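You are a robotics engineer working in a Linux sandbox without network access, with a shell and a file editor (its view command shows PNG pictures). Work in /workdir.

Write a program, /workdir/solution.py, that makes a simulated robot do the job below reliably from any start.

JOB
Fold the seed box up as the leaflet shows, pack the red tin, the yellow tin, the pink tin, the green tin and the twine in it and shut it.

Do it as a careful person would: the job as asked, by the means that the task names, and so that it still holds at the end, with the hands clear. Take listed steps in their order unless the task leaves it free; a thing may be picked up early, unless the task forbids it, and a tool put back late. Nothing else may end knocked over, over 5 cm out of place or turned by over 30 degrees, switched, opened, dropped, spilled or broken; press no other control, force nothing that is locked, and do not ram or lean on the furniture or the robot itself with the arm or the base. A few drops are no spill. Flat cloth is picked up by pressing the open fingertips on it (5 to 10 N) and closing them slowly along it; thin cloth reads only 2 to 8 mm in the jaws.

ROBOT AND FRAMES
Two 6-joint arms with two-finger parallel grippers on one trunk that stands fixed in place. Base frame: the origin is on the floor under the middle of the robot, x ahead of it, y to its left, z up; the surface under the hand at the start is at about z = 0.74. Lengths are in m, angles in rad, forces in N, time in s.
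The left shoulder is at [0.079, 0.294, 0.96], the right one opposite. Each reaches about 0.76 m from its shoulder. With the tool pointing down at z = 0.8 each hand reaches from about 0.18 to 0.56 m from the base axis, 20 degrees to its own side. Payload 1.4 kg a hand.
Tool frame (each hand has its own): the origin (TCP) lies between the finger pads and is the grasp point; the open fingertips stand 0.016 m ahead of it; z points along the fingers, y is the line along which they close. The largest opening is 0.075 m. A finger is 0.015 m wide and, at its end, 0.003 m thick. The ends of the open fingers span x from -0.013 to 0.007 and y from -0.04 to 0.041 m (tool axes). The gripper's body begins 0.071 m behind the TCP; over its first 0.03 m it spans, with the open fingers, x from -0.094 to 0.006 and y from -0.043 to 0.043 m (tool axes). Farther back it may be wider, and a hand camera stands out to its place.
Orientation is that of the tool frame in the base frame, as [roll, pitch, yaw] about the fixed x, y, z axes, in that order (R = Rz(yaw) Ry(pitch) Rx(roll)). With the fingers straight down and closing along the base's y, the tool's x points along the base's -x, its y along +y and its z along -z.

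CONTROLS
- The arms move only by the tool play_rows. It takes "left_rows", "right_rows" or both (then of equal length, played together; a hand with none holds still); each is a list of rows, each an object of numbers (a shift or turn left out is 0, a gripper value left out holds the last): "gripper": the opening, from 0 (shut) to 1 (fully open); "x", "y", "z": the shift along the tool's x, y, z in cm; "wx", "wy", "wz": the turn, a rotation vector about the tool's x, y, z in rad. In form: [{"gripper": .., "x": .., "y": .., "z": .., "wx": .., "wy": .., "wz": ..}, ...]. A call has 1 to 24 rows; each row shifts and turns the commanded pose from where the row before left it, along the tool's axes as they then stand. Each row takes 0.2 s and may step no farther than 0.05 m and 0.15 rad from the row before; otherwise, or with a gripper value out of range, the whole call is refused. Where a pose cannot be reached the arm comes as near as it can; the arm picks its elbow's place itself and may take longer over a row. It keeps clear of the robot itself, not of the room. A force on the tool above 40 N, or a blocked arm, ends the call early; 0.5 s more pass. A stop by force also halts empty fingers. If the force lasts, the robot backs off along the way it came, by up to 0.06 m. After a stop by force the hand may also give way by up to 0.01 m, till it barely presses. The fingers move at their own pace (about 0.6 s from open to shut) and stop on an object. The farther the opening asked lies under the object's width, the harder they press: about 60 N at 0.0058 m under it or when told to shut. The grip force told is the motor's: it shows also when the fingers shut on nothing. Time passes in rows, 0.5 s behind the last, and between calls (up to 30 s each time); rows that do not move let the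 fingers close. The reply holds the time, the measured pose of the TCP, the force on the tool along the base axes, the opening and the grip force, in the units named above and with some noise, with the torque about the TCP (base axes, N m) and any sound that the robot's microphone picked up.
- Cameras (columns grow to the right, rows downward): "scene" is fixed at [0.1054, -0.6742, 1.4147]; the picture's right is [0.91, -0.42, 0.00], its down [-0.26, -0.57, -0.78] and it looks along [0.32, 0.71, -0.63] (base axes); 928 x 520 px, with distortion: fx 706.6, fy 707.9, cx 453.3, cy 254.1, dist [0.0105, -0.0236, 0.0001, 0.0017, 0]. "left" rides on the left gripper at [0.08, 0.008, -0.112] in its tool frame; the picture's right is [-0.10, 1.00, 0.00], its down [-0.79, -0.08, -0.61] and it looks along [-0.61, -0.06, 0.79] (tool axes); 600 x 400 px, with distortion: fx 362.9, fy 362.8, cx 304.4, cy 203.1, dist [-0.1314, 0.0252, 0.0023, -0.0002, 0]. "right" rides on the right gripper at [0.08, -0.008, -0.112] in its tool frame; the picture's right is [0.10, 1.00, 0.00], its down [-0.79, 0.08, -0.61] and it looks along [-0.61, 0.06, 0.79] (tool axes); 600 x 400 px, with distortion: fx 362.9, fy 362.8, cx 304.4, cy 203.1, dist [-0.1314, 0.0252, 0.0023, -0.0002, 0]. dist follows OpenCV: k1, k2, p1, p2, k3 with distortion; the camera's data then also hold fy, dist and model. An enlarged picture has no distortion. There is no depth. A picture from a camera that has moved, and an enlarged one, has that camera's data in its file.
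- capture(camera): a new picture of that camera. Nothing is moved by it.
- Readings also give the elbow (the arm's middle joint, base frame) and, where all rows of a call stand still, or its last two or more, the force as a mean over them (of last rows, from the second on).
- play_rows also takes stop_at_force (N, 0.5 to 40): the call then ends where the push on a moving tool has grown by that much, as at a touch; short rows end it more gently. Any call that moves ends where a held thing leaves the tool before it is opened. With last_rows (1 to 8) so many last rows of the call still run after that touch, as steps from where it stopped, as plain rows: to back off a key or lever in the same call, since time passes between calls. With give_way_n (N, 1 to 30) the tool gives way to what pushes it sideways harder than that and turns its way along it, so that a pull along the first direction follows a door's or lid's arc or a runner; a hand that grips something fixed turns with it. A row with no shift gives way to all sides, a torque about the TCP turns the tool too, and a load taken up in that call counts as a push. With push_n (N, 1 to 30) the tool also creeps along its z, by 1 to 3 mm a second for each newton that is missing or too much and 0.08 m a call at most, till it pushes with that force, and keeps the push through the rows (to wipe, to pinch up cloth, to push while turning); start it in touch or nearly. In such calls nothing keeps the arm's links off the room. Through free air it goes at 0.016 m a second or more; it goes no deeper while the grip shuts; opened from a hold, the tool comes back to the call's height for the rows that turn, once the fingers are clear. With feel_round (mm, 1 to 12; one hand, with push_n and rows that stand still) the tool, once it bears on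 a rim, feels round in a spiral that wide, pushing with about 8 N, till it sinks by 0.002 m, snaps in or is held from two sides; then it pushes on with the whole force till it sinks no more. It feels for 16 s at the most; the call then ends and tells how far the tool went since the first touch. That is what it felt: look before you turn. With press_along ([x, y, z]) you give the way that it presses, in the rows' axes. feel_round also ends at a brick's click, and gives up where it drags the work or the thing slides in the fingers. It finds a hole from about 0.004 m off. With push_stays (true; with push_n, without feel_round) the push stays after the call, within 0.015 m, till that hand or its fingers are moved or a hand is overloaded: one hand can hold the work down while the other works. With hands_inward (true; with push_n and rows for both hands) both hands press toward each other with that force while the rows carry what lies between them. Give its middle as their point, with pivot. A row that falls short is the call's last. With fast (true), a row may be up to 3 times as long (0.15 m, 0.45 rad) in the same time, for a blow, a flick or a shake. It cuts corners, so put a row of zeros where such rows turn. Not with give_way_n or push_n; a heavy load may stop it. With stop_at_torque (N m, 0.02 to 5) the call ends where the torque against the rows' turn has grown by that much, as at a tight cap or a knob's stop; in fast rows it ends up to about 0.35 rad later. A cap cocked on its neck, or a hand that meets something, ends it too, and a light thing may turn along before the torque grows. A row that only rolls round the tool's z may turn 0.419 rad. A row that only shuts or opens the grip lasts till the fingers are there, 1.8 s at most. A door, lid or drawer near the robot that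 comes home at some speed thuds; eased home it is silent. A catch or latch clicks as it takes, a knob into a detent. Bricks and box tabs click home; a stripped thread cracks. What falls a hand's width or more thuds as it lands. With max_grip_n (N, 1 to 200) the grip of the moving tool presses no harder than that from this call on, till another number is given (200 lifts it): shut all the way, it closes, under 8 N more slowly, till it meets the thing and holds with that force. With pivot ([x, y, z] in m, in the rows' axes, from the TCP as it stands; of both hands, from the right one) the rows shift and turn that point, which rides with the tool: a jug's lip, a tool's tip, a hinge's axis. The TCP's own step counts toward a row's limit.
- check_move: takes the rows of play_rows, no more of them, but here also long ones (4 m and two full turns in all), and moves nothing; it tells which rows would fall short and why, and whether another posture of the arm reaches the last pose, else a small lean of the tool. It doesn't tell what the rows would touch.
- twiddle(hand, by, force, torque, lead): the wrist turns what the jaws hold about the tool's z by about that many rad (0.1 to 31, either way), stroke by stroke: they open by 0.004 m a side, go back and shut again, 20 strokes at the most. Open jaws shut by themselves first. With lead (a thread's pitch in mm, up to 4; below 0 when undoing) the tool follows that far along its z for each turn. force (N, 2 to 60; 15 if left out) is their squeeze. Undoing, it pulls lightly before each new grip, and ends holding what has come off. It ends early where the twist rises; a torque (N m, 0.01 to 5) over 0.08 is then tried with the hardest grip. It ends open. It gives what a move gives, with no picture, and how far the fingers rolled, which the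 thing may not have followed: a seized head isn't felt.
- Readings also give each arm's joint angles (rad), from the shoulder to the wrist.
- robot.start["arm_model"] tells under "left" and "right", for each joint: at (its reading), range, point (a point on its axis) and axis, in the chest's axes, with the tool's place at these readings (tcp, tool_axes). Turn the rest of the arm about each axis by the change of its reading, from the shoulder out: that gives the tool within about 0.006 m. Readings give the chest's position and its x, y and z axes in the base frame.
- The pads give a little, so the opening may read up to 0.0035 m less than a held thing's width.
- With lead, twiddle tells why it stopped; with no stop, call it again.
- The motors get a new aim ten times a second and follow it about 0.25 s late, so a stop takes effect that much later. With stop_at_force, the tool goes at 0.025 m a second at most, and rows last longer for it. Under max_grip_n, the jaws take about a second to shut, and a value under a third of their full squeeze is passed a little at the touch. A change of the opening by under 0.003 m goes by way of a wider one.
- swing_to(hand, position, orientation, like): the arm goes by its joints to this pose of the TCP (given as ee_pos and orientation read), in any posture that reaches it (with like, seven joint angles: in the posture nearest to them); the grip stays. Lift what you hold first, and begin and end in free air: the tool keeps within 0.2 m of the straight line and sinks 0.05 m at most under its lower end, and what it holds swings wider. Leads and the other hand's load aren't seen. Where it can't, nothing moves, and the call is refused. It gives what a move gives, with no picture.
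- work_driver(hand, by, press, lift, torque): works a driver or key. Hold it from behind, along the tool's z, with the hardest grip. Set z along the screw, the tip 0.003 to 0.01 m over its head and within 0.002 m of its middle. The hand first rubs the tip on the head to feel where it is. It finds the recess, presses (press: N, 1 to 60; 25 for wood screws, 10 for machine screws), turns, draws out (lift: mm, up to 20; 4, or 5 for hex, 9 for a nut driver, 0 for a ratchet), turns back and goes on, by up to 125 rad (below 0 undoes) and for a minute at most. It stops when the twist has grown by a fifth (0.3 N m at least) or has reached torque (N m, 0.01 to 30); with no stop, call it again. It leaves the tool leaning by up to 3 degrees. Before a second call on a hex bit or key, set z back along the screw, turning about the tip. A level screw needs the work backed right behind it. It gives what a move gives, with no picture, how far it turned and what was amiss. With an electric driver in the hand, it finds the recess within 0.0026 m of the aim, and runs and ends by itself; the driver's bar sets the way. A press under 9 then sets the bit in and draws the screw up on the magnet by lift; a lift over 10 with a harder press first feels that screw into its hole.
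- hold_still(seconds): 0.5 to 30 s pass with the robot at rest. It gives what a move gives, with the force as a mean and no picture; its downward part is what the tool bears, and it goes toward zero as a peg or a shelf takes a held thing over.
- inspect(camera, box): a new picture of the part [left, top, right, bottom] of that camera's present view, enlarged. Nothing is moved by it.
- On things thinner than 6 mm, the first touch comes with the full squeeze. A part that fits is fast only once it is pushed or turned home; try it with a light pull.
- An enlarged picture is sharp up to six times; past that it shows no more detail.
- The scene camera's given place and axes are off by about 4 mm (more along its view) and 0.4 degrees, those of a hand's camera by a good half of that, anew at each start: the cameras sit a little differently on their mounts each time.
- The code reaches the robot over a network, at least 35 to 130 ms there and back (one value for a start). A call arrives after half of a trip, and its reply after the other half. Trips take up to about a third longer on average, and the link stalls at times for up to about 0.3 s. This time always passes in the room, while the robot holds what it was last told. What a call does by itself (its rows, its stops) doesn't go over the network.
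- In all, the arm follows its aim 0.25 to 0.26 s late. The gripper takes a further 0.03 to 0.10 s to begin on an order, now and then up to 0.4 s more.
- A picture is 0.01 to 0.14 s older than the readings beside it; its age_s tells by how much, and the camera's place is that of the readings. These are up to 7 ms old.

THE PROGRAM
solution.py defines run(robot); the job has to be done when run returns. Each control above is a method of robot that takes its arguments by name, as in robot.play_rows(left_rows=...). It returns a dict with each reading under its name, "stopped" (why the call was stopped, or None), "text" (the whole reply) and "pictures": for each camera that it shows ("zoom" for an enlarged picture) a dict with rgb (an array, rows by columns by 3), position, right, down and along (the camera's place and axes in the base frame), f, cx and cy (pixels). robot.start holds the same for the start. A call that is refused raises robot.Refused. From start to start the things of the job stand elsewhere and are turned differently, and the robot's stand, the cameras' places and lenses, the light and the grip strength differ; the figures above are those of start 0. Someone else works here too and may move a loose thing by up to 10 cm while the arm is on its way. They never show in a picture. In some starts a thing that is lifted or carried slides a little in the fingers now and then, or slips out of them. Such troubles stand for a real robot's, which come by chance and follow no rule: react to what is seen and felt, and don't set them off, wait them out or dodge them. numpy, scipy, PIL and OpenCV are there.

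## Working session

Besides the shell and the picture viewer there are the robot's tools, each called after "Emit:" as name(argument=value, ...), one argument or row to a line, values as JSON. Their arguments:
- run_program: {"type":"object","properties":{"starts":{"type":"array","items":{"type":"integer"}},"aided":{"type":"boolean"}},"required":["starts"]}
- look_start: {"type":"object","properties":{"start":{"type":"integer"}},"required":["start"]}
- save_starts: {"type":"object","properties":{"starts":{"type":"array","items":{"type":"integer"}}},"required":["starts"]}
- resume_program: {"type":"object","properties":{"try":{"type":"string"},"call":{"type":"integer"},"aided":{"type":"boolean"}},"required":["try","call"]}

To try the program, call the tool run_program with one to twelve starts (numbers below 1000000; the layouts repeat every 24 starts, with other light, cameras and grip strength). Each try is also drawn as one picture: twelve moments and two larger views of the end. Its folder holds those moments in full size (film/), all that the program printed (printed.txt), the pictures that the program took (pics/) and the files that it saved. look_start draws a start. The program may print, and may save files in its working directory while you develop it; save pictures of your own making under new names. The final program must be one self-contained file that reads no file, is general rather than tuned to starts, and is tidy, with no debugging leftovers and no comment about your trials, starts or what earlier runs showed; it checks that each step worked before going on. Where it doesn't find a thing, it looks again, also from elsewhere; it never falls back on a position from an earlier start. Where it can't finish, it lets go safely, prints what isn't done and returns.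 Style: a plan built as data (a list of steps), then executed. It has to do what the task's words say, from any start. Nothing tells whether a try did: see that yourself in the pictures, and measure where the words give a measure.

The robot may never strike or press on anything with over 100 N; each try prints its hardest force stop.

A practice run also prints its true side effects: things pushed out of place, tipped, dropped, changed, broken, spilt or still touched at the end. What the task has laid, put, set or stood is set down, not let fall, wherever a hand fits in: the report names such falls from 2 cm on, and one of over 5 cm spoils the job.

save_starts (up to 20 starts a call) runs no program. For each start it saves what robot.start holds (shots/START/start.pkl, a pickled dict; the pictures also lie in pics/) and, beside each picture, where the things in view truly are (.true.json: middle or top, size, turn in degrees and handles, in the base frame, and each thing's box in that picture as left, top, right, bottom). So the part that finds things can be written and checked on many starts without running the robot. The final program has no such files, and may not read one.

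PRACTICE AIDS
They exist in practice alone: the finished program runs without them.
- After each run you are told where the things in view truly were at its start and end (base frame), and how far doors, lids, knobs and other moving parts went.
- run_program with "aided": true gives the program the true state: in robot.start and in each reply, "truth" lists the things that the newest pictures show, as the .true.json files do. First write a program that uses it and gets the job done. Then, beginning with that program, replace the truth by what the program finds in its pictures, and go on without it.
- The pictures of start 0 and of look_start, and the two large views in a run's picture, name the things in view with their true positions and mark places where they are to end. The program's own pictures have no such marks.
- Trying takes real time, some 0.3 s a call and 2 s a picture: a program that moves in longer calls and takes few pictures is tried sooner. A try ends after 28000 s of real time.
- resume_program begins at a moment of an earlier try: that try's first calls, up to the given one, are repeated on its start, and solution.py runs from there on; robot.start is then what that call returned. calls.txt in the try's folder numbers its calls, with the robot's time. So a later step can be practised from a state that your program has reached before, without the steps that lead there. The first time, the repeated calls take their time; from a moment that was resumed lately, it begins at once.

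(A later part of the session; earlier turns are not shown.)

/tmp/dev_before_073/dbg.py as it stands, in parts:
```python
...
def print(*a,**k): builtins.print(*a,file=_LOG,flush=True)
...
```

Emit:
run_program(
  starts=[62,63,64,65,66,67,68,69,70,71],
)

```text
start 62: the program ran to its end; ended at 1361 s after 740 calls; force stops 0; side effects: none; picture: runs/076_start62/film.png
truly, at the start (base frame, m): seed box middle [0.427, 0.164, 0.741], turned 150.0 degrees; red tin middle [0.651, -0.047, 0.755], turned 132.0 degrees; seed box inside top [0.426, 0.163, 0.743], turned 150.0 degrees; yellow tin middle [0.671, 0.016, 0.755], turned 149.0 degrees; pink tin middle [0.691, 0.079, 0.755], turned 166.0 degrees; green tin middle [0.711, 0.142, 0.755], turned -177.0 degrees; twine middle [0.731, 0.205, 0.756], turned 72.0 degrees; red sock middle [0.364, -0.469, 0.767]; seed box right back ear middle [0.271, 0.138, 0.741], turned to 0.0 degrees (shut 90.0, open 0.0); dark wooden tray middle [0.428, -0.465, 0.76], turned -90.0 degrees; seed box right side middle [0.322, 0.226, 0.741], turned to 0.0 degrees (shut 90.0, open 0.0); seed box back wall middle [0.375, 0.076, 0.741], turned to -0.0 degrees (shut 90.0, open 0.0); seed box right lid wing middle [0.229, 0.046, 0.741], turned to 0.0 degrees (shut 90.0, open 0.0); red sock middle [0.497, -0.465, 0.765]; hand towel middle [0.44, -0.266, 0.76]; seed box right front ear middle [0.374, 0.314, 0.741], turned to -0.0 degrees (shut 90.0, open 0.0)
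truly, at the end (base frame, m): seed box middle [0.376, 0.146, 0.741], turned 180.0 degrees; red sock middle [0.364, -0.469, 0.767]; dark wooden tray middle [0.428, -0.465, 0.76], turned -90.0 degrees; red sock middle [0.497, -0.465, 0.765]; hand towel middle [0.44, -0.266, 0.76]; seed box wall top middle [0.377, 0.219, 0.793], turned to 85.9 degrees (shut 90.0, open 0.0); seed box right front ear middle [0.309, 0.22, 0.767], turned to 89.6 degrees (shut 90.0, open 0.0); seed box front wall middle [0.377, 0.223, 0.767], turned to 89.4 degrees (shut 90.0, open 0.0); seed box inner wall middle [0.377, 0.215, 0.768], turned to 93.3 degrees (shut 90.0, open 0.0); seed box lid flap middle [0.377, 0.211, 0.768], turned to 86.2 degrees (shut 90.0, open 0.0); seed box right side middle [0.279, 0.146, 0.767], turned to 89.5 degrees (shut 90.0, open 0.0); seed box right lid wing middle [0.288, 0.142, 0.772], turned to 101.8 degrees (shut 90.0, open 0.0); seed box lid middle [0.376, 0.139, 0.791], turned to 93.5 degrees (shut 90.0, open 0.0); green t-shirt middle [0.66, 0.441, 0.779]
truly, parts that move: seed box right back ear turns from 90 (shut) to 0 (open) degrees: 0 at the start, -2.7 to 151.9 on the way, 89.6 at the end; seed box right side turns from 90 (shut) to 0 (open) degrees: 0 at the start, 0 to 136.4 on the way, 89.5 at the end; seed box back wall turns from 90 (shut) to 0 (open) degrees: -0 at the start, -1 to 90.5 on the way, 87.7 at the end; seed box right lid wing turns from 90 (shut) to 0 (open) degrees: 0 at the start, 0 to 172 on the way, 101.8 at the end; seed box right front ear turns from 90 (shut) to 0 (open) degrees: -0 at the start, -2.6 to 151.3 on the way, 89.6 at the end; seed box lid turns from 90 (shut) to 0 (open) degrees: -0 at the start, -0.1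 to 93.5 on the way, 93.5 at the end; seed box lid flap turns from 90 (shut) to 0 (open) degrees: 0 at the start, -1.2 to 111.9 on the way, 86.2 at the end; seed box inner wall turns from 90 (shut) to 0 (open) degrees: -0 at the start, -0.5 to 122.8 on the way, 93.3 at the end
The box is folded, packed and shut.

start 63: the program ran to its end; ended at 1432 s after 819 calls; force stops 0; side effects: none; picture: runs/076_start63/film.png
truly, at the start (base frame, m): seed box middle [0.333, 0.109, 0.742], turned 176.0 degrees; red tin middle [0.552, -0.148, 0.755], turned 123.0 degrees; seed box inside top [0.333, 0.107, 0.743], turned 176.0 degrees; yellow tin middle [0.582, -0.089, 0.755], turned 140.0 degrees; pink tin middle [0.612, -0.031, 0.755], turned 157.0 degrees; green tin middle [0.642, 0.028, 0.755], turned 174.0 degrees; twine middle [0.672, 0.087, 0.756], turned 63.0 degrees; seed box front wall middle [0.341, 0.211, 0.742], turned to -0.0 degrees (shut 90.0, open 0.0); seed box right side middle [0.211, 0.118, 0.742], turned to 0.0 degrees (shut 90.0, open 0.0); seed box wall top middle [0.343, 0.239, 0.742], turned to 0.0 degrees (shut 90.0, open 0.0); seed box right front ear middle [0.219, 0.22, 0.742], turned to -0.0 degrees (shut 90.0, open 0.0); seed box back wall middle [0.325, 0.007, 0.742], turned to 0.1 degrees (shut 90.0, open 0.0); seed box lid flap middle [0.311, -0.182, 0.743], turned to 0.1 degrees (shut 90.0, open 0.0); seed box inner wall middle [0.345, 0.268, 0.742], turned to 0.0 degrees (shut 90.0, open 0.0); hand towel middle [0.34, -0.266, 0.76]; seed box lid middle [0.318, -0.09, 0.742], turned to 0.3 degrees (shut 90.0, open 0.0)
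truly, at the end (base frame, m): seed box middle [0.381, 0.151, 0.741], turned -178.0 degrees; red sock middle [0.264, -0.469, 0.767]; red sock middle [0.397, -0.465, 0.765]; dark wooden tray middle [0.328, -0.465, 0.76], turned -90.0 degrees; hand towel middle [0.341, -0.267, 0.76]; seed box wall top middle [0.379, 0.224, 0.793], turned to 87.6 degrees (shut 90.0, open 0.0); seed box front wall middle [0.379, 0.228, 0.767], turned to 89.5 degrees (shut 90.0, open 0.0); green t-shirt middle [0.56, 0.44, 0.779]; seed box inner wall middle [0.379, 0.221, 0.768], turned to 91.9 degrees (shut 90.0, open 0.0); seed box lid flap middle [0.379, 0.216, 0.769], turned to 85.9 degrees (shut 90.0, open 0.0); folded grey t-shirt middle [0.623, -0.434, 0.771], turned -89.0 degrees; seed box right side middle [0.284, 0.148, 0.767], turned to 89.5 degrees (shut 90.0, open 0.0); seed box right lid wing middle [0.293, 0.144, 0.772], turned to 102.7 degrees (shut 90.0, open 0.0); seed box lid middle [0.381, 0.144, 0.791], turned to 93.4 degrees (shut 90.0, open 0.0); folded blue t-shirt middle [0.633, -0.43, 0.75], turned -91.0 degrees
truly, parts that move: seed box front wall turns from 90 (shut) to 0 (open) degrees: -0 at the start, -0.3 to 92.3 on the way, 89.5 at the end; seed box right side turns from 90 (shut) to 0 (open) degrees: 0 at the start, 0 to 137.1 on the way, 89.5 at the end; seed box wall top turns from 90 (shut) to 0 (open) degrees: 0 at the start, -0.9 to 89.1 on the way, 87.6 at the end; seed box right front ear turns from 90 (shut) to 0 (open) degrees: -0 at the start, -3.6 to 151.7 on the way, 89.6 at the end; seed box back wall turns from 90 (shut) to 0 (open) degrees: 0.1 at the start, -1 to 90.5 on the way, 87.7 at the end; seed box lid flap turns from 90 (shut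) to 0 (open) degrees: 0.1 at the start, -1.6 to 110.9 on the way, 85.9 at the end; seed box inner wall turns from 90 (shut) to 0 (open) degrees: 0 at the start, 0 to 123.4 on the way, 91.9 at the end; seed box lid turns from 90 (shut) to 0 (open) degrees: 0.3 at the start, -0.1 to 93.4 on the way, 93.4 at the end
near front ear in: right hand out of reach, approached as far as the arm can: row 8 (row 8: the arm would meet the other arm; short by 0.005 m and 0.0 rad)
far wing up: right hand out of reach, approached as far as the arm can: row 1 (row 1: the arm would meet the other arm; short by 0.009 m and 0.0 rad)
lid flap up: a pose is out of the right arm's reach
The box is folded, packed and shut.

start 64: the program ran to its end; ended at 1291 s after 756 calls; force stops 0; side effects: none; picture: runs/076_start64/film.png
truly, at the start (base frame, m): seed box middle [0.305, 0.086, 0.741], turned 162.0 degrees; red tin middle [0.593, 0.016, 0.755], turned -23.0 degrees; seed box inside top [0.304, 0.085, 0.743], turned 162.0 degrees; yellow tin middle [0.602, -0.049, 0.755], turned -6.0 degrees; pink tin middle [0.61, -0.115, 0.755], turned 11.0 degrees; green tin middle [0.619, -0.18, 0.755], turned 28.0 degrees; twine middle [0.627, -0.245, 0.756], turned -83.0 degrees; hand towel middle [0.34, -0.267, 0.76]; seed box left lid wing middle [0.348, -0.141, 0.741], turned to 0.0 degrees (shut 90.0, open 0.0); seed box front wall middle [0.337, 0.184, 0.741], turned to -0.0 degrees (shut 90.0, open 0.0); seed box wall top middle [0.346, 0.211, 0.741], turned to 0.0 degrees (shut 90.0, open 0.0); seed box right side middle [0.189, 0.124, 0.741], turned to -0.0 degrees (shut 90.0, open 0.0); seed box inner wall middle [0.354, 0.238, 0.741], turned to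 0.0 degrees (shut 90.0, open 0.0); seed box right front ear middle [0.221, 0.222, 0.741], turned to -0.0 degrees (shut 90.0, open 0.0); seed box lid middle [0.243, -0.103, 0.741], turned to -0.0 degrees (shut 90.0, open 0.0); seed box lid flap middle [0.215, -0.191, 0.741], turned to 0.0 degrees (shut 90.0, open 0.0)
truly, at the end (base frame, m): seed box middle [0.388, 0.152, 0.741], turned 176.0 degrees; red sock middle [0.264, -0.469, 0.767]; red sock middle [0.397, -0.465, 0.765]; dark wooden tray middle [0.328, -0.465, 0.76], turned -90.0 degrees; hand towel middle [0.34, -0.266, 0.76]; seed box wall top middle [0.393, 0.225, 0.793], turned to 87.1 degrees (shut 90.0, open 0.0); green t-shirt middle [0.56, 0.44, 0.779]; seed box front wall middle [0.393, 0.228, 0.767], turned to 89.4 degrees (shut 90.0, open 0.0); seed box inner wall middle [0.393, 0.221, 0.768], turned to 92.1 degrees (shut 90.0, open 0.0); folded grey t-shirt middle [0.623, -0.435, 0.771], turned -89.0 degrees; seed box right side middle [0.292, 0.158, 0.767], turned to 89.7 degrees (shut 90.0, open 0.0); seed box right lid wing middle [0.3, 0.153, 0.77], turned to 102.0 degrees (shut 90.0, open 0.0); folded blue t-shirt middle [0.633, -0.431, 0.75], turned -91.0 degrees; seed box lid middle [0.387, 0.145, 0.789], turned to 94.9 degrees (shut 90.0, open 0.0)
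truly, parts that move: seed box left lid wing turns from 90 (shut) to 0 (open) degrees: 0 at the start, 0 to 172 on the way, 101.7 at the end; seed box front wall turns from 90 (shut) to 0 (open) degrees: -0 at the start, -1.2 to 92.6 on the way, 89.4 at the end; seed box wall top turns from 90 (shut) to 0 (open) degrees: 0 at the start, 0 to 88.4 on the way, 87.1 at the end; seed box right side turns from 90 (shut) to 0 (open) degrees: -0 at the start, -0 to 141 on the way, 89.7 at the end; seed box inner wall turns from 90 (shut) to 0 (open) degrees: 0 at the start, 0 to 123.9 on the way, 92.1 at the end; seed box right front ear turns from 90 (shut) to 0 (open) degrees: -0 at the start, -10 to 152 on the way, 89.6 at the end; seed box lid turns from 90 (shut) to 0 (open) degrees: -0 at the start, -0.1 to 94.9 on the way, 94.9 at the end; seed box lid flap turns from 90 (shut) to 0 (open) degrees: 0 at the start, -0.2 to 112.5 on the way, 84.9 at the end
near side up: right hand out of reach, approached as far as the arm can: row 15 (row 15: the arm would meet the other arm; short by 0.015 m and 0.035 rad)
The box is folded, packed and shut.

start 65: the program ran to its end; ended at 1586 s after 892 calls; force stops 0; side effects: none; picture: runs/076_start65/film.png
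truly, at the start (base frame, m): seed box middle [0.276, 0.064, 0.741], turned -171.0 degrees; red tin middle [0.526, -0.169, 0.755], turned 148.0 degrees; seed box inside top [0.276, 0.062, 0.743], turned -171.0 degrees; yellow tin middle [0.529, -0.103, 0.755], turned 165.0 degrees; pink tin middle [0.531, -0.037, 0.755], turned -178.0 degrees; green tin middle [0.533, 0.029, 0.755], turned -161.0 degrees; twine middle [0.536, 0.095, 0.756], turned 88.0 degrees; red sock middle [0.264, -0.519, 0.767]; dark wooden tray middle [0.328, -0.515, 0.76], turned -90.0 degrees; red sock middle [0.397, -0.515, 0.765]; seed box front wall middle [0.259, 0.164, 0.741], turned to -0.0 degrees (shut 90.0, open 0.0); seed box wall top middle [0.254, 0.193, 0.741], turned to -0.0 degrees (shut 90.0, open 0.0); seed box left front ear middle [0.38, 0.184, 0.741], turned to -0.0 degrees (shut 90.0, open 0.0); seed box left side middle [0.396, 0.083, 0.741], turned to 0.0 degrees (shut 90.0, open 0.0); seed box inner wall middle [0.25, 0.221, 0.741], turned to -0.0 degrees (shut 90.0, open 0.0); hand towel middle [0.34, -0.316, 0.76]
truly, at the end (base frame, m): seed box middle [0.369, 0.086, 0.741], turned -180.0 degrees; red sock middle [0.264, -0.519, 0.767]; red sock middle [0.397, -0.515, 0.765]; dark wooden tray middle [0.328, -0.515, 0.76], turned -90.0 degrees; hand towel middle [0.35, -0.335, 0.757]; green t-shirt middle [0.572, 0.385, 0.779]; folded grey t-shirt middle [0.623, -0.484, 0.771], turned -89.0 degrees; seed box wall top middle [0.369, 0.16, 0.793], turned to 86.4 degrees (shut 90.0, open 0.0); seed box right front ear middle [0.301, 0.159, 0.767], turned to 89.6 degrees (shut 90.0, open 0.0); seed box front wall middle [0.369, 0.163, 0.767], turned to 89.5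 degrees (shut 90.0, open 0.0); folded blue t-shirt middle [0.633, -0.48, 0.75], turned -91.0 degrees; seed box inner wall middle [0.369, 0.156, 0.768], turned to 92.9 degrees (shut 90.0, open 0.0); seed box lid flap middle [0.369, 0.151, 0.768], turned to 86.0 degrees (shut 90.0, open 0.0)
truly, parts that move: seed box front wall turns from 90 (shut) to 0 (open) degrees: -0 at the start, -3.7 to 91.4 on the way, 89.5 at the end; seed box wall top turns from 90 (shut) to 0 (open) degrees: -0 at the start, -0.1 to 89.5 on the way, 86.4 at the end; seed box left front ear turns from 90 (shut) to 0 (open) degrees: -0 at the start, -0 to 151 on the way, 89.6 at the end; seed box left side turns from 90 (shut) to 0 (open) degrees: 0 at the start, 0 to 128.2 on the way, 89.5 at the end; seed box inner wall turns from 90 (shut) to 0 (open) degrees: -0 at the start, -0.3 to 122.9 on the way, 92.9 at the end; seed box back wall turns from 90 (shut) to 0 (open) degrees: -0 at the start, -4 to 90.5 on the way, 87.7 at the end; seed box right side turns from 90 (shut) to 0 (open) degrees: -0 at the start, -0 to 139.1 on the way, 89.5 at the end; seed box lid flap turns from 90 (shut) to 0 (open) degrees: 0 at the start, -0.8 to 113.1 on the way, 86 at the end
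far side up: the box has shifted
The box is folded, packed and shut.

start 66: the program ran to its end; ended at 1241 s after 688 calls; force stops 0; side effects: none; picture: runs/076_start66/film.png
truly, at the start (base frame, m): seed box middle [0.268, 0.182, 0.741], turned 175.0 degrees; red tin middle [0.623, 0.134, 0.755], turned -51.0 degrees; seed box inside top [0.268, 0.181, 0.743], turned 175.0 degrees; yellow tin middle [0.599, 0.072, 0.755], turned -34.0 degrees; pink tin middle [0.576, 0.011, 0.755], turned -17.0 degrees; green tin middle [0.552, -0.051, 0.755], turned 0.0 degrees; twine middle [0.528, -0.113, 0.756], turned -111.0 degrees; seed box front wall middle [0.276, 0.284, 0.741], turned to -0.0 degrees (shut 90.0, open 0.0); seed box wall top middle [0.279, 0.313, 0.741], turned to -0.0 degrees (shut 90.0, open 0.0); seed box left front ear middle [0.398, 0.275, 0.741], turned to -0.0 degrees (shut 90.0, open 0.0); seed box left side middle [0.39, 0.173, 0.741], turned to 0.0 degrees (shut 90.0, open 0.0); seed box lid flap middle [0.245, -0.109, 0.741], turned to 0.0 degrees (shut 90.0, open 0.0); seed box lid middle [0.253, -0.016, 0.741], turned to -0.0 degrees (shut 90.0, open 0.0); seed box inner wall middle [0.281, 0.341, 0.741], turned to -0.0 degrees (shut 90.0, open 0.0); seed box left lid wing middle [0.363, -0.028, 0.741], turned to 0.0 degrees (shut 90.0, open 0.0); hand towel middle [0.34, -0.216, 0.76]
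truly, at the end (base frame, m): seed box middle [0.369, 0.241, 0.741], turned -178.0 degrees; red sock middle [0.264, -0.419, 0.767]; dark wooden tray middle [0.328, -0.415, 0.76], turned -90.0 degrees; red sock middle [0.397, -0.415, 0.765]; seed box wall top middle [0.366, 0.314, 0.793], turned to 87.7 degrees (shut 90.0, open 0.0); seed box right front ear middle [0.299, 0.312, 0.767], turned to 89.6 degrees (shut 90.0, open 0.0); seed box front wall middle [0.366, 0.317, 0.767], turned to 89.4 degrees (shut 90.0, open 0.0); seed box inner wall middle [0.366, 0.31, 0.768], turned to 91.8 degrees (shut 90.0, open 0.0); seed box lid flap middle [0.366, 0.306, 0.768], turned to 85.9 degrees (shut 90.0, open 0.0); hand towel middle [0.34, -0.216, 0.76]; seed box right lid wing middle [0.281, 0.233, 0.772], turned to 102.2 degrees (shut 90.0, open 0.0); seed box right side middle [0.272, 0.237, 0.767], turned to 89.5 degrees (shut 90.0, open 0.0); seed box lid middle [0.369, 0.234, 0.791], turned to 93.6 degrees (shut 90.0, open 0.0); green t-shirt middle [0.561, 0.493, 0.779]; seed box left side middle [0.465, 0.244, 0.767], turned to 89.5 degrees (shut 90.0, open 0.0); seed box right back ear middle [0.303, 0.165, 0.767], turned to 89.5 degrees (shut 90.0, open 0.0)
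truly, parts that move: seed box front wall turns from 90 (shut) to 0 (open) degrees: -0 at the start, -0.8 to 92.2 on the way, 89.4 at the end; seed box wall top turns from 90 (shut) to 0 (open) degrees: -0 at the start, -0 to 89 on the way, 87.7 at the end; seed box left front ear turns from 90 (shut) to 0 (open) degrees: -0 at the start, -1.8 to 143.4 on the way, 89.6 at the end; seed box left side turns from 90 (shut) to 0 (open) degrees: 0 at the start, 0 to 135.8 on the way, 89.5 at the end; seed box lid flap turns from 90 (shut) to 0 (open) degrees: 0 at the start, -0.8 to 111.3 on the way, 85.9 at the end; seed box lid turns from 90 (shut) to 0 (open) degrees: -0 at the start, -0.2 to 93.6 on the way, 93.6 at the end; seed box inner wall turns from 90 (shut) to 0 (open) degrees: -0 at the start, -0 to 123.9 on the way, 91.8 at the end; seed box left lid wing turns from 90 (shut) to 0 (open) degrees: 0 at the start, 0 to 172 on the way, 102 at the end
far wing up: stopped in row 4 (left hand): the arm was blocked; the commanded pose is now the measured one
The box is folded, packed and shut.

start 67: the program ran to its end; ended at 1213 s after 704 calls; force stops 0; side effects: none; picture: runs/076_start67/film.png
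truly, at the start (base frame, m): seed box middle [0.335, 0.067, 0.741], turned -167.0 degrees; red tin middle [0.59, -0.151, 0.755], turned 146.0 degrees; seed box inside top [0.335, 0.066, 0.743], turned -167.0 degrees; yellow tin middle [0.595, -0.085, 0.755], turned 163.0 degrees; pink tin middle [0.599, -0.019, 0.755], turned -180.0 degrees; green tin middle [0.604, 0.047, 0.755], turned -163.0 degrees; twine middle [0.608, 0.113, 0.756], turned 86.0 degrees; seed box right lid wing middle [0.271, -0.155, 0.741], turned to 0.0 degrees (shut 90.0, open 0.0); seed box lid middle [0.379, -0.127, 0.741], turned to 0.0 degrees (shut 90.0, open 0.0); seed box right back ear middle [0.238, -0.059, 0.741], turned to 0.0 degrees (shut 90.0, open 0.0); seed box lid flap middle [0.399, -0.217, 0.741], turned to 0.0 degrees (shut 90.0, open 0.0); seed box back wall middle [0.357, -0.033, 0.741], turned to -0.0 degrees (shut 90.0, open 0.0); seed box front wall middle [0.312, 0.167, 0.741], turned to -0.0 degrees (shut 90.0, open 0.0); seed box wall top middle [0.306, 0.195, 0.741], turned to -0.0 degrees (shut 90.0, open 0.0); seed box inner wall middle [0.3, 0.223, 0.741], turned to -0.0 degrees (shut 90.0, open 0.0); seed box left lid wing middle [0.488, -0.106, 0.741], turned to 0.0 degrees (shut 90.0, open 0.0)
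truly, at the end (base frame, m): seed box middle [0.396, 0.079, 0.741], turned 178.0 degrees; hand towel middle [0.339, -0.367, 0.76]; red sock middle [0.264, -0.569, 0.767]; red sock middle [0.397, -0.565, 0.765]; dark wooden tray middle [0.328, -0.565, 0.76], turned -90.0 degrees; green t-shirt middle [0.562, 0.344, 0.779]; seed box right front ear middle [0.33, 0.154, 0.767], turned to 89.6 degrees (shut 90.0, open 0.0); seed box wall top middle [0.398, 0.152, 0.793], turned to 87.2 degrees (shut 90.0, open 0.0); folded grey t-shirt middle [0.623, -0.535, 0.771], turned -89.0 degrees; seed box front wall middle [0.398, 0.155, 0.767], turned to 89.4 degrees (shut 90.0, open 0.0); seed box inner wall middle [0.397, 0.148, 0.768], turned to 92.1 degrees (shut 90.0, open 0.0); seed box lid flap middle [0.397, 0.144, 0.767], turned to 85.7 degrees (shut 90.0, open 0.0); folded blue t-shirt middle [0.633, -0.531, 0.75], turned -91.0 degrees
truly, parts that move: seed box right lid wing turns from 90 (shut) to 0 (open) degrees: 0 at the start, 0 to 172 on the way, 101.9 at the end; seed box lid turns from 90 (shut) to 0 (open) degrees: 0 at the start, -0.7 to 93.9 on the way, 93.9 at the end; seed box right back ear turns from 90 (shut) to 0 (open) degrees: 0 at the start, -3.6 to 151.3 on the way, 89.6 at the end; seed box lid flap turns from 90 (shut) to 0 (open) degrees: 0 at the start, -3.7 to 112 on the way, 85.7 at the end; seed box back wall turns from 90 (shut) to 0 (open) degrees: -0 at the start, -1 to 90.5 on the way, 87.7 at the end; seed box front wall turns from 90 (shut) to 0 (open) degrees: -0 at the start, -1.8 to 92.7 on the way, 89.4 at the end; seed box wall top turns from 90 (shut) to 0 (open) degrees: -0 at the start, -0.2 to 88.2 on the way, 87.2 at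 the end; seed box inner wall turns from 90 (shut) to 0 (open) degrees: -0 at the start, -0 to 124.2 on the way, 92.1 at the end
pack the pink tin: the pink tin is not quite where it was seen before
The box is folded, packed and shut.

start 68: the program ran to its end; ended at 1130 s after 635 calls; force stops 0; side effects: none; picture: runs/076_start68/film.png
truly, at the start (base frame, m): seed box middle [0.307, 0.061, 0.741], turned 154.0 degrees; red tin middle [0.632, 0.058, 0.755], turned -50.0 degrees; seed box inside top [0.306, 0.06, 0.743], turned 154.0 degrees; yellow tin middle [0.609, -0.004, 0.755], turned -33.0 degrees; pink tin middle [0.586, -0.066, 0.755], turned -16.0 degrees; green tin middle [0.563, -0.128, 0.755], turned 1.0 degrees; twine middle [0.541, -0.19, 0.756], turned -110.0 degrees; seed box wall top middle [0.365, 0.179, 0.741], turned to -0.0 degrees (shut 90.0, open 0.0); seed box front wall middle [0.352, 0.153, 0.741], turned to -0.0 degrees (shut 90.0, open 0.0); seed box inner wall middle [0.377, 0.204, 0.741], turned to -0.0 degrees (shut 90.0, open 0.0); seed box left front ear middle [0.462, 0.099, 0.741], turned to -0.0 degrees (shut 90.0, open 0.0); seed box left lid wing middle [0.318, -0.17, 0.741], turned to 0.0 degrees (shut 90.0, open 0.0); seed box right front ear middle [0.243, 0.207, 0.741], turned to -0.0 degrees (shut 90.0, open 0.0); seed box left side middle [0.416, 0.007, 0.741], turned to 0.0 degrees (shut 90.0, open 0.0); seed box left back ear middle [0.371, -0.084, 0.741], turned to 0.0 degrees (shut 90.0, open 0.0); hand towel middle [0.34, -0.367, 0.76]
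truly, at the end (base frame, m): seed box middle [0.386, 0.125, 0.741], turned 173.0 degrees; seed box inside top [0.386, 0.124, 0.743], turned 173.0 degrees; hand towel middle [0.34, -0.366, 0.76]; red sock middle [0.264, -0.569, 0.767]; red sock middle [0.397, -0.565, 0.765]; dark wooden tray middle [0.328, -0.565, 0.76], turned -90.0 degrees; seed box wall top middle [0.394, 0.198, 0.793], turned to 85.2 degrees (shut 90.0, open 0.0); seed box front wall middle [0.395, 0.202, 0.767], turned to 89.5 degrees (shut 90.0, open 0.0); seed box inner wall middle [0.394, 0.195, 0.768], turned to 94.2 degrees (shut 90.0, open 0.0); green t-shirt middle [0.56, 0.34, 0.779]; seed box lid flap middle [0.393, 0.19, 0.766], turned to 85.1 degrees (shut 90.0, open 0.0); seed box right side middle [0.29, 0.137, 0.767], turned to 89.6 degrees (shut 90.0, open 0.0); seed box right lid wing middle [0.297, 0.131, 0.771], turned to 100.9 degrees (shut 90.0, open 0.0); folded grey t-shirt middle [0.623, -0.535, 0.771], turned -89.0 degrees; seed box lid middle [0.385, 0.119, 0.79], turned to 94.4 degrees (shut 90.0, open 0.0); folded blue t-shirt middle [0.633, -0.531, 0.75], turned -91.0 degrees
truly, parts that move: seed box wall top turns from 90 (shut) to 0 (open) degrees: -0 at the start, -0.2 to 85.9 on the way, 85.2 at the end; seed box front wall turns from 90 (shut) to 0 (open) degrees: -0 at the start, -2.6 to 91.9 on the way, 89.5 at the end; seed box inner wall turns from 90 (shut) to 0 (open) degrees: -0 at the start, -0 to 123.4 on the way, 94.2 at the end; seed box left front ear turns from 90 (shut) to 0 (open) degrees: -0 at the start, -1.3 to 152.2 on the way, 89.6 at the end; seed box left lid wing turns from 90 (shut) to 0 (open) degrees: 0 at the start, 0 to 172 on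 the way, 101.9 at the end; seed box right front ear turns from 90 (shut) to 0 (open) degrees: -0 at the start, -9.3 to 151.9 on the way, 89.6 at the end; seed box left side turns from 90 (shut) to 0 (open) degrees: 0 at the start, 0 to 135.3 on the way, 89.6 at the end; seed box left back ear turns from 90 (shut) to 0 (open) degrees: 0 at the start, -1.3 to 151.2 on the way, 89.5 at the end
far side up: a pose is out of the left arm's reach
The box is folded, packed and shut.

start 69: the program ran to its end; ended at 1547 s after 897 calls; force stops 1, the hardest at 47 N; side effects: none; picture: runs/076_start69/film.png
truly, at the start (base frame, m): seed box middle [0.361, 0.164, 0.741], turned 165.0 degrees; red tin middle [0.595, -0.103, 0.755], turned 152.0 degrees; seed box inside top [0.36, 0.163, 0.743], turned 165.0 degrees; yellow tin middle [0.593, -0.037, 0.755], turned 169.0 degrees; pink tin middle [0.591, 0.029, 0.755], turned -174.0 degrees; green tin middle [0.589, 0.095, 0.755], turned -157.0 degrees; twine middle [0.586, 0.16, 0.756], turned 92.0 degrees; seed box front wall middle [0.387, 0.263, 0.741], turned to -0.0 degrees (shut 90.0, open 0.0); seed box wall top middle [0.394, 0.291, 0.741], turned to -0.0 degrees (shut 90.0, open 0.0); seed box inner wall middle [0.402, 0.318, 0.741], turned to -0.0 degrees (shut 90.0, open 0.0); seed box right front ear middle [0.269, 0.295, 0.741], turned to -0.0 degrees (shut 90.0, open 0.0); seed box right side middle [0.243, 0.196, 0.741], turned to 0.0 degrees (shut 90.0, open 0.0); seed box left front ear middle [0.505, 0.232, 0.741], turned to -0.0 degrees (shut 90.0, open 0.0); seed box lid flap middle [0.286, -0.118, 0.741], turned to 0.0 degrees (shut 90.0, open 0.0); seed box left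 side middle [0.479, 0.133, 0.741], turned to 0.0 degrees (shut 90.0, open 0.0); seed box lid middle [0.31, -0.028, 0.741], turned to -0.0 degrees (shut 90.0, open 0.0)
truly, at the end (base frame, m): seed box middle [0.383, 0.134, 0.741], turned 180.0 degrees; red sock middle [0.314, -0.469, 0.767]; dark wooden tray middle [0.378, -0.465, 0.76], turned -90.0 degrees; red sock middle [0.447, -0.465, 0.765]; hand towel middle [0.39, -0.266, 0.76]; seed box wall top middle [0.383, 0.208, 0.793], turned to 87.0 degrees (shut 90.0, open 0.0); seed box right front ear middle [0.316, 0.208, 0.767], turned to 89.6 degrees (shut 90.0, open 0.0); seed box front wall middle [0.383, 0.211, 0.767], turned to 89.5 degrees (shut 90.0, open 0.0); seed box inner wall middle [0.383, 0.204, 0.768], turned to 92.5 degrees (shut 90.0, open 0.0); seed box lid flap middle [0.383, 0.199, 0.768], turned to 85.7 degrees (shut 90.0, open 0.0); green t-shirt middle [0.61, 0.44, 0.779]; seed box right side middle [0.287, 0.134, 0.767], turned to 89.5 degrees (shut 90.0, open 0.0); seed box right lid wing middle [0.296, 0.13, 0.772], turned to 102.8 degrees (shut 90.0, open 0.0); folded grey t-shirt middle [0.673, -0.435, 0.771], turned -89.0 degrees; seed box lid middle [0.383, 0.127, 0.791], turned to 93.8 degrees (shut 90.0, open 0.0)
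truly, parts that move: seed box front wall turns from 90 (shut) to 0 (open) degrees: -0 at the start, -0.2 to 91.4 on the way, 89.5 at the end; seed box wall top turns from 90 (shut) to 0 (open) degrees: -0 at the start, -0.4 to 88.1 on the way, 87 at the end; seed box inner wall turns from 90 (shut) to 0 (open) degrees: -0 at the start, -0.1 to 122.7 on the way, 92.5 at the end; seed box right front ear turns from 90 (shut) to 0 (open) degrees: -0 at the start, -2.7 to 151.9 on the way, 89.6 at the end; seed box right side turns from 90 (shut) to 0 (open) degrees: 0 at the start, 0 to 136.5 on the way, 89.5 at the end; seed box left front ear turns from 90 (shut) to 0 (open) degrees: -0 at the start, -10.1 to 152.1 on the way, 89.6 at the end; seed box lid flap turns from 90 (shut) to 0 (open) degrees: 0 at the start, -2 to 112.9 on the way, 85.7 at the end; seed box left side turns from 90 (shut) to 0 (open) degrees: 0 at the start, 0 to 141 on the way, 89.6 at the end
inner wall rolled over the ears: stopped in row 2 (left hand): the force on the tool passed its limit at 47 N (the readings are from after the stop); the commanded pose is now the measured one
far wing up: stopped in row 4 (right hand): the arm was blocked (hand on something outside); the commanded pose is now the measured one
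far wing up: the far wing does not come up
The box is folded, packed and shut.

start 70: the program ran to its end; ended at 1233 s after 698 calls; force stops 0; side effects: none; picture: runs/076_start70/film.png
truly, at the start (base frame, m): seed box middle [0.336, 0.146, 0.741], turned 157.0 degrees; red tin middle [0.6, 0.109, 0.755], turned -48.0 degrees; seed box inside top [0.335, 0.144, 0.743], turned 157.0 degrees; yellow tin middle [0.58, 0.046, 0.755], turned -31.0 degrees; pink tin middle [0.559, -0.016, 0.755], turned -14.0 degrees; green tin middle [0.538, -0.079, 0.755], turned 3.0 degrees; twine middle [0.518, -0.142, 0.756], turned -108.0 degrees; red sock middle [0.397, -0.465, 0.765]; red sock middle [0.264, -0.469, 0.767]; dark wooden tray middle [0.328, -0.465, 0.76], turned -90.0 degrees; seed box right side middle [0.223, 0.193, 0.741], turned to 0.0 degrees (shut 90.0, open 0.0); seed box back wall middle [0.296, 0.051, 0.741], turned to -0.0 degrees (shut 90.0, open 0.0); seed box right back ear middle [0.184, 0.099, 0.741], turned to 0.0 degrees (shut 90.0, open 0.0); seed box front wall middle [0.375, 0.24, 0.741], turned to -0.0 degrees (shut 90.0, open 0.0); seed box right front ear middle [0.263, 0.287, 0.741], turned to -0.0 degrees (shut 90.0, open 0.0); seed box wall top middle [0.386, 0.267, 0.741], turned to -0.0 degrees (shut 90.0, open 0.0)
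truly, at the end (base frame, m): seed box middle [0.36, 0.227, 0.741], turned -178.0 degrees; red sock middle [0.264, -0.469, 0.767]; dark wooden tray middle [0.328, -0.465, 0.76], turned -90.0 degrees; red sock middle [0.397, -0.465, 0.765]; seed box wall top middle [0.358, 0.3, 0.793], turned to 87.5 degrees (shut 90.0, open 0.0); seed box right front ear middle [0.291, 0.298, 0.767], turned to 89.6 degrees (shut 90.0, open 0.0); hand towel middle [0.34, -0.266, 0.76]; seed box front wall middle [0.358, 0.304, 0.767], turned to 89.4 degrees (shut 90.0, open 0.0); seed box inner wall middle [0.358, 0.297, 0.768], turned to 91.7 degrees (shut 90.0, open 0.0); seed box lid flap middle [0.358, 0.292, 0.768], turned to 86.3 degrees (shut 90.0, open 0.0); seed box lid middle [0.36, 0.22, 0.791], turned to 93.5 degrees (shut 90.0, open 0.0); seed box right lid wing middle [0.272, 0.22, 0.772], turned to 102.0 degrees (shut 90.0, open 0.0); seed box right side middle [0.263, 0.224, 0.767], turned to 89.5 degrees (shut 90.0, open 0.0); green t-shirt middle [0.56, 0.442, 0.779]; folded grey t-shirt middle [0.623, -0.434, 0.771], turned -89.0 degrees; seed box left side middle [0.457, 0.229, 0.767], turned to 89.5 degrees (shut 90.0, open 0.0)
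truly, parts that move: seed box right side turns from 90 (shut) to 0 (open) degrees: 0 at the start, 0 to 137.2 on the way, 89.5 at the end; seed box back wall turns from 90 (shut) to 0 (open) degrees: -0 at the start, -1.4 to 90.5 on the way, 87.7 at the end; seed box right back ear turns from 90 (shut) to 0 (open) degrees: 0 at the start, -3.8 to 151.1 on the way, 89.5 at the end; seed box front wall turns from 90 (shut) to 0 (open) degrees: -0 at the start, -0.2 to 92.1 on the way, 89.4 at the end; seed box right front ear turns from 90 (shut) to 0 (open) degrees: -0 at the start, -3.6 to 151 on the way, 89.6 at the end; seed box wall top turns from 90 (shut) to 0 (open) degrees: -0 at the start, -1 to 89.4 on the way, 87.5 at the end; seed box lid turns from 90 (shut) to 0 (open) degrees: -0 at the start, -0.1 to 93.5 on the way, 93.5 at the end; seed box left back ear turns from 90 (shut) to 0 (open) degrees: 0 at the start, -5 to 151.3 on the way, 89.5 at the end
The box is folded, packed and shut.

start 71: the program ran to its end; ended at 1409 s after 776 calls; force stops 1, the hardest at 41 N; side effects: none; picture: runs/076_start71/film.png
truly, at the start (base frame, m): seed box middle [0.289, 0.086, 0.742], turned 174.0 degrees; red tin middle [0.623, 0.116, 0.755], turned -37.0 degrees; seed box inside top [0.289, 0.084, 0.743], turned 174.0 degrees; yellow tin middle [0.614, 0.051, 0.755], turned -20.0 degrees; pink tin middle [0.605, -0.015, 0.755], turned -3.0 degrees; green tin middle [0.597, -0.08, 0.755], turned 14.0 degrees; twine middle [0.588, -0.146, 0.756], turned -97.0 degrees; red sock middle [0.264, -0.469, 0.767]; seed box front wall middle [0.3, 0.187, 0.742], turned to -0.0 degrees (shut 90.0, open 0.0); seed box wall top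 middle [0.304, 0.216, 0.742], turned to 0.0 degrees (shut 90.0, open 0.0); dark wooden tray middle [0.328, -0.465, 0.76], turned -90.0 degrees; seed box inner wall middle [0.307, 0.244, 0.742], turned to 0.0 degrees (shut 90.0, open 0.0); seed box left front ear middle [0.422, 0.174, 0.742], turned to -0.0 degrees (shut 90.0, open 0.0); red sock middle [0.397, -0.465, 0.765]; seed box left side middle [0.411, 0.072, 0.742], turned to -0.0 degrees (shut 90.0, open 0.0); seed box right front ear middle [0.179, 0.201, 0.742], turned to -0.0 degrees (shut 90.0, open 0.0)
truly, at the end (base frame, m): seed box middle [0.369, 0.229, 0.741], turned -179.0 degrees; red sock middle [0.264, -0.469, 0.767]; dark wooden tray middle [0.328, -0.465, 0.76], turned -90.0 degrees; red sock middle [0.397, -0.465, 0.765]; seed box wall top middle [0.368, 0.302, 0.793], turned to 88.1 degrees (shut 90.0, open 0.0); seed box right front ear middle [0.3, 0.301, 0.767], turned to 89.6 degrees (shut 90.0, open 0.0); seed box front wall middle [0.367, 0.305, 0.767], turned to 89.4 degrees (shut 90.0, open 0.0); seed box inner wall middle [0.368, 0.298, 0.768], turned to 91.1 degrees (shut 90.0, open 0.0); seed box lid flap middle [0.368, 0.294, 0.769], turned to 86.3 degrees (shut 90.0, open 0.0); hand towel middle [0.336, -0.229, 0.752]; seed box right lid wing middle [0.281, 0.223, 0.772], turned to 102.1 degrees (shut 90.0, open 0.0); seed box right side middle [0.272, 0.227, 0.767], turned to 89.4 degrees (shut 90.0, open 0.0); seed box lid middle [0.369, 0.221, 0.791], turned to 93.4 degrees (shut 90.0, open 0.0); green t-shirt middle [0.574, 0.442, 0.779]; seed box left side middle [0.466, 0.23, 0.767], turned to 89.4 degrees (shut 90.0, open 0.0); seed box right back ear middle [0.302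, 0.154, 0.767], turned to 89.5 degrees (shut 90.0, open 0.0)
truly, parts that move: seed box front wall turns from 90 (shut) to 0 (open) degrees: -0 at the start, -0.1 to 91.6 on the way, 89.4 at the end; seed box wall top turns from 90 (shut) to 0 (open) degrees: 0 at the start, 0 to 89.4 on the way, 88.1 at the end; seed box inner wall turns from 90 (shut) to 0 (open) degrees: 0 at the start, -0.1 to 124.2 on the way, 91.1 at the end; seed box left front ear turns from 90 (shut) to 0 (open) degrees: -0 at the start, -3.8 to 151.7 on the way, 89.6 at the end; seed box left side turns from 90 (shut) to 0 (open) degrees: -0 at the start, -0 to 137.3 on the way, 89.4 at the end; seed box right front ear turns from 90 (shut) to 0 (open) degrees: -0 at the start, -8.9 to 152 on the way, 89.6 at the end; seed box back wall turns from 90 (shut) to 0 (open) degrees: 0 at the start, -2.3 to 90.5 on the way, 87.7 at the end; seed box right side turns from 90 (shut) to 0 (open) degrees: -0 at the start, -0 to 140.5 on the way, 89.4 at the end
draw the box out from under what lies on its flap: the box has shifted
inner wall rolled over the ears: stopped in row 4 (left hand): the force on the tool passed its limit at 41 N (the readings are from after the stop); the commanded pose is now the measured one
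pack the red tin: the red tin is not quite where it was seen before
pack the green tin: the box has shifted
The box is folded, packed and shut.
```

```bash
cd /workdir; cmp solution.py /tmp/final_076.py && echo same; ls runs | tail -14; ls runs/076_start62; ls runs/076_start62/film | tail -5
```

```text
same
074_start23
074_start75
075_start23
075_start47
076_start62
076_start63
076_start64
076_start65
076_start66
076_start67
076_start68
076_start69
076_start70
076_start71
calls.txt
film
film.png
pics
printed.txt
solution.py
07_620s.png
08_827s.png
09_1021s.png
10_1195s.png
11_1361s.png
```

```bash
cd /workdir; python3 -c "
from PIL import Image, ImageDraw
import glob
ims=[]
for s in range(62,72):
    f=sorted(glob.glob(f'runs/076_start{s}/film/*.png'))[-1]
    im=Image.open(f).convert('RGB'); print(f, im.size)
    im=im.resize((640,int(640*im.size[1]/im.size[0])))
    ImageDraw.Draw(im).text((5,5),str(s),fill=(255,0,0))
    ims.append(im)
w,h=ims[0].size
M=Image.new('RGB',(w*3,h*4))
for i,im in enumerate(ims): M.paste(im,((i%3)*w,(i//3)*h))
M.save('/tmp/end076.png')
"; for s in 62 63 64 65 66 67 68 69 70 71; do cmp solution.py runs/076_start$s/solution.py; tail -1 runs/076_start$s/printed.txt; done
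```

```text
runs/076_start62/film/11_1361s.png (640, 400)
runs/076_start63/film/11_1432s.png (640, 400)
runs/076_start64/film/11_1291s.png (640, 400)
runs/076_start65/film/11_1586s.png (640, 400)
runs/076_start66/film/11_1241s.png (640, 400)
runs/076_start67/film/11_1213s.png (640, 400)
runs/076_start68/film/11_1130s.png (640, 400)
runs/076_start69/film/11_1547s.png (640, 400)
runs/076_start70/film/11_1233s.png (640, 400)
runs/076_start71/film/11_1409s.png (640, 400)
The box is folded, packed and shut.
The box is folded, packed and shut.
The box is folded, packed and shut.
The box is folded, packed and shut.
The box is folded, packed and shut.
The box is folded, packed and shut.
The box is folded, packed and shut.
The box is folded, packed and shut.
The box is folded, packed and shut.
The box is folded, packed and shut.
```

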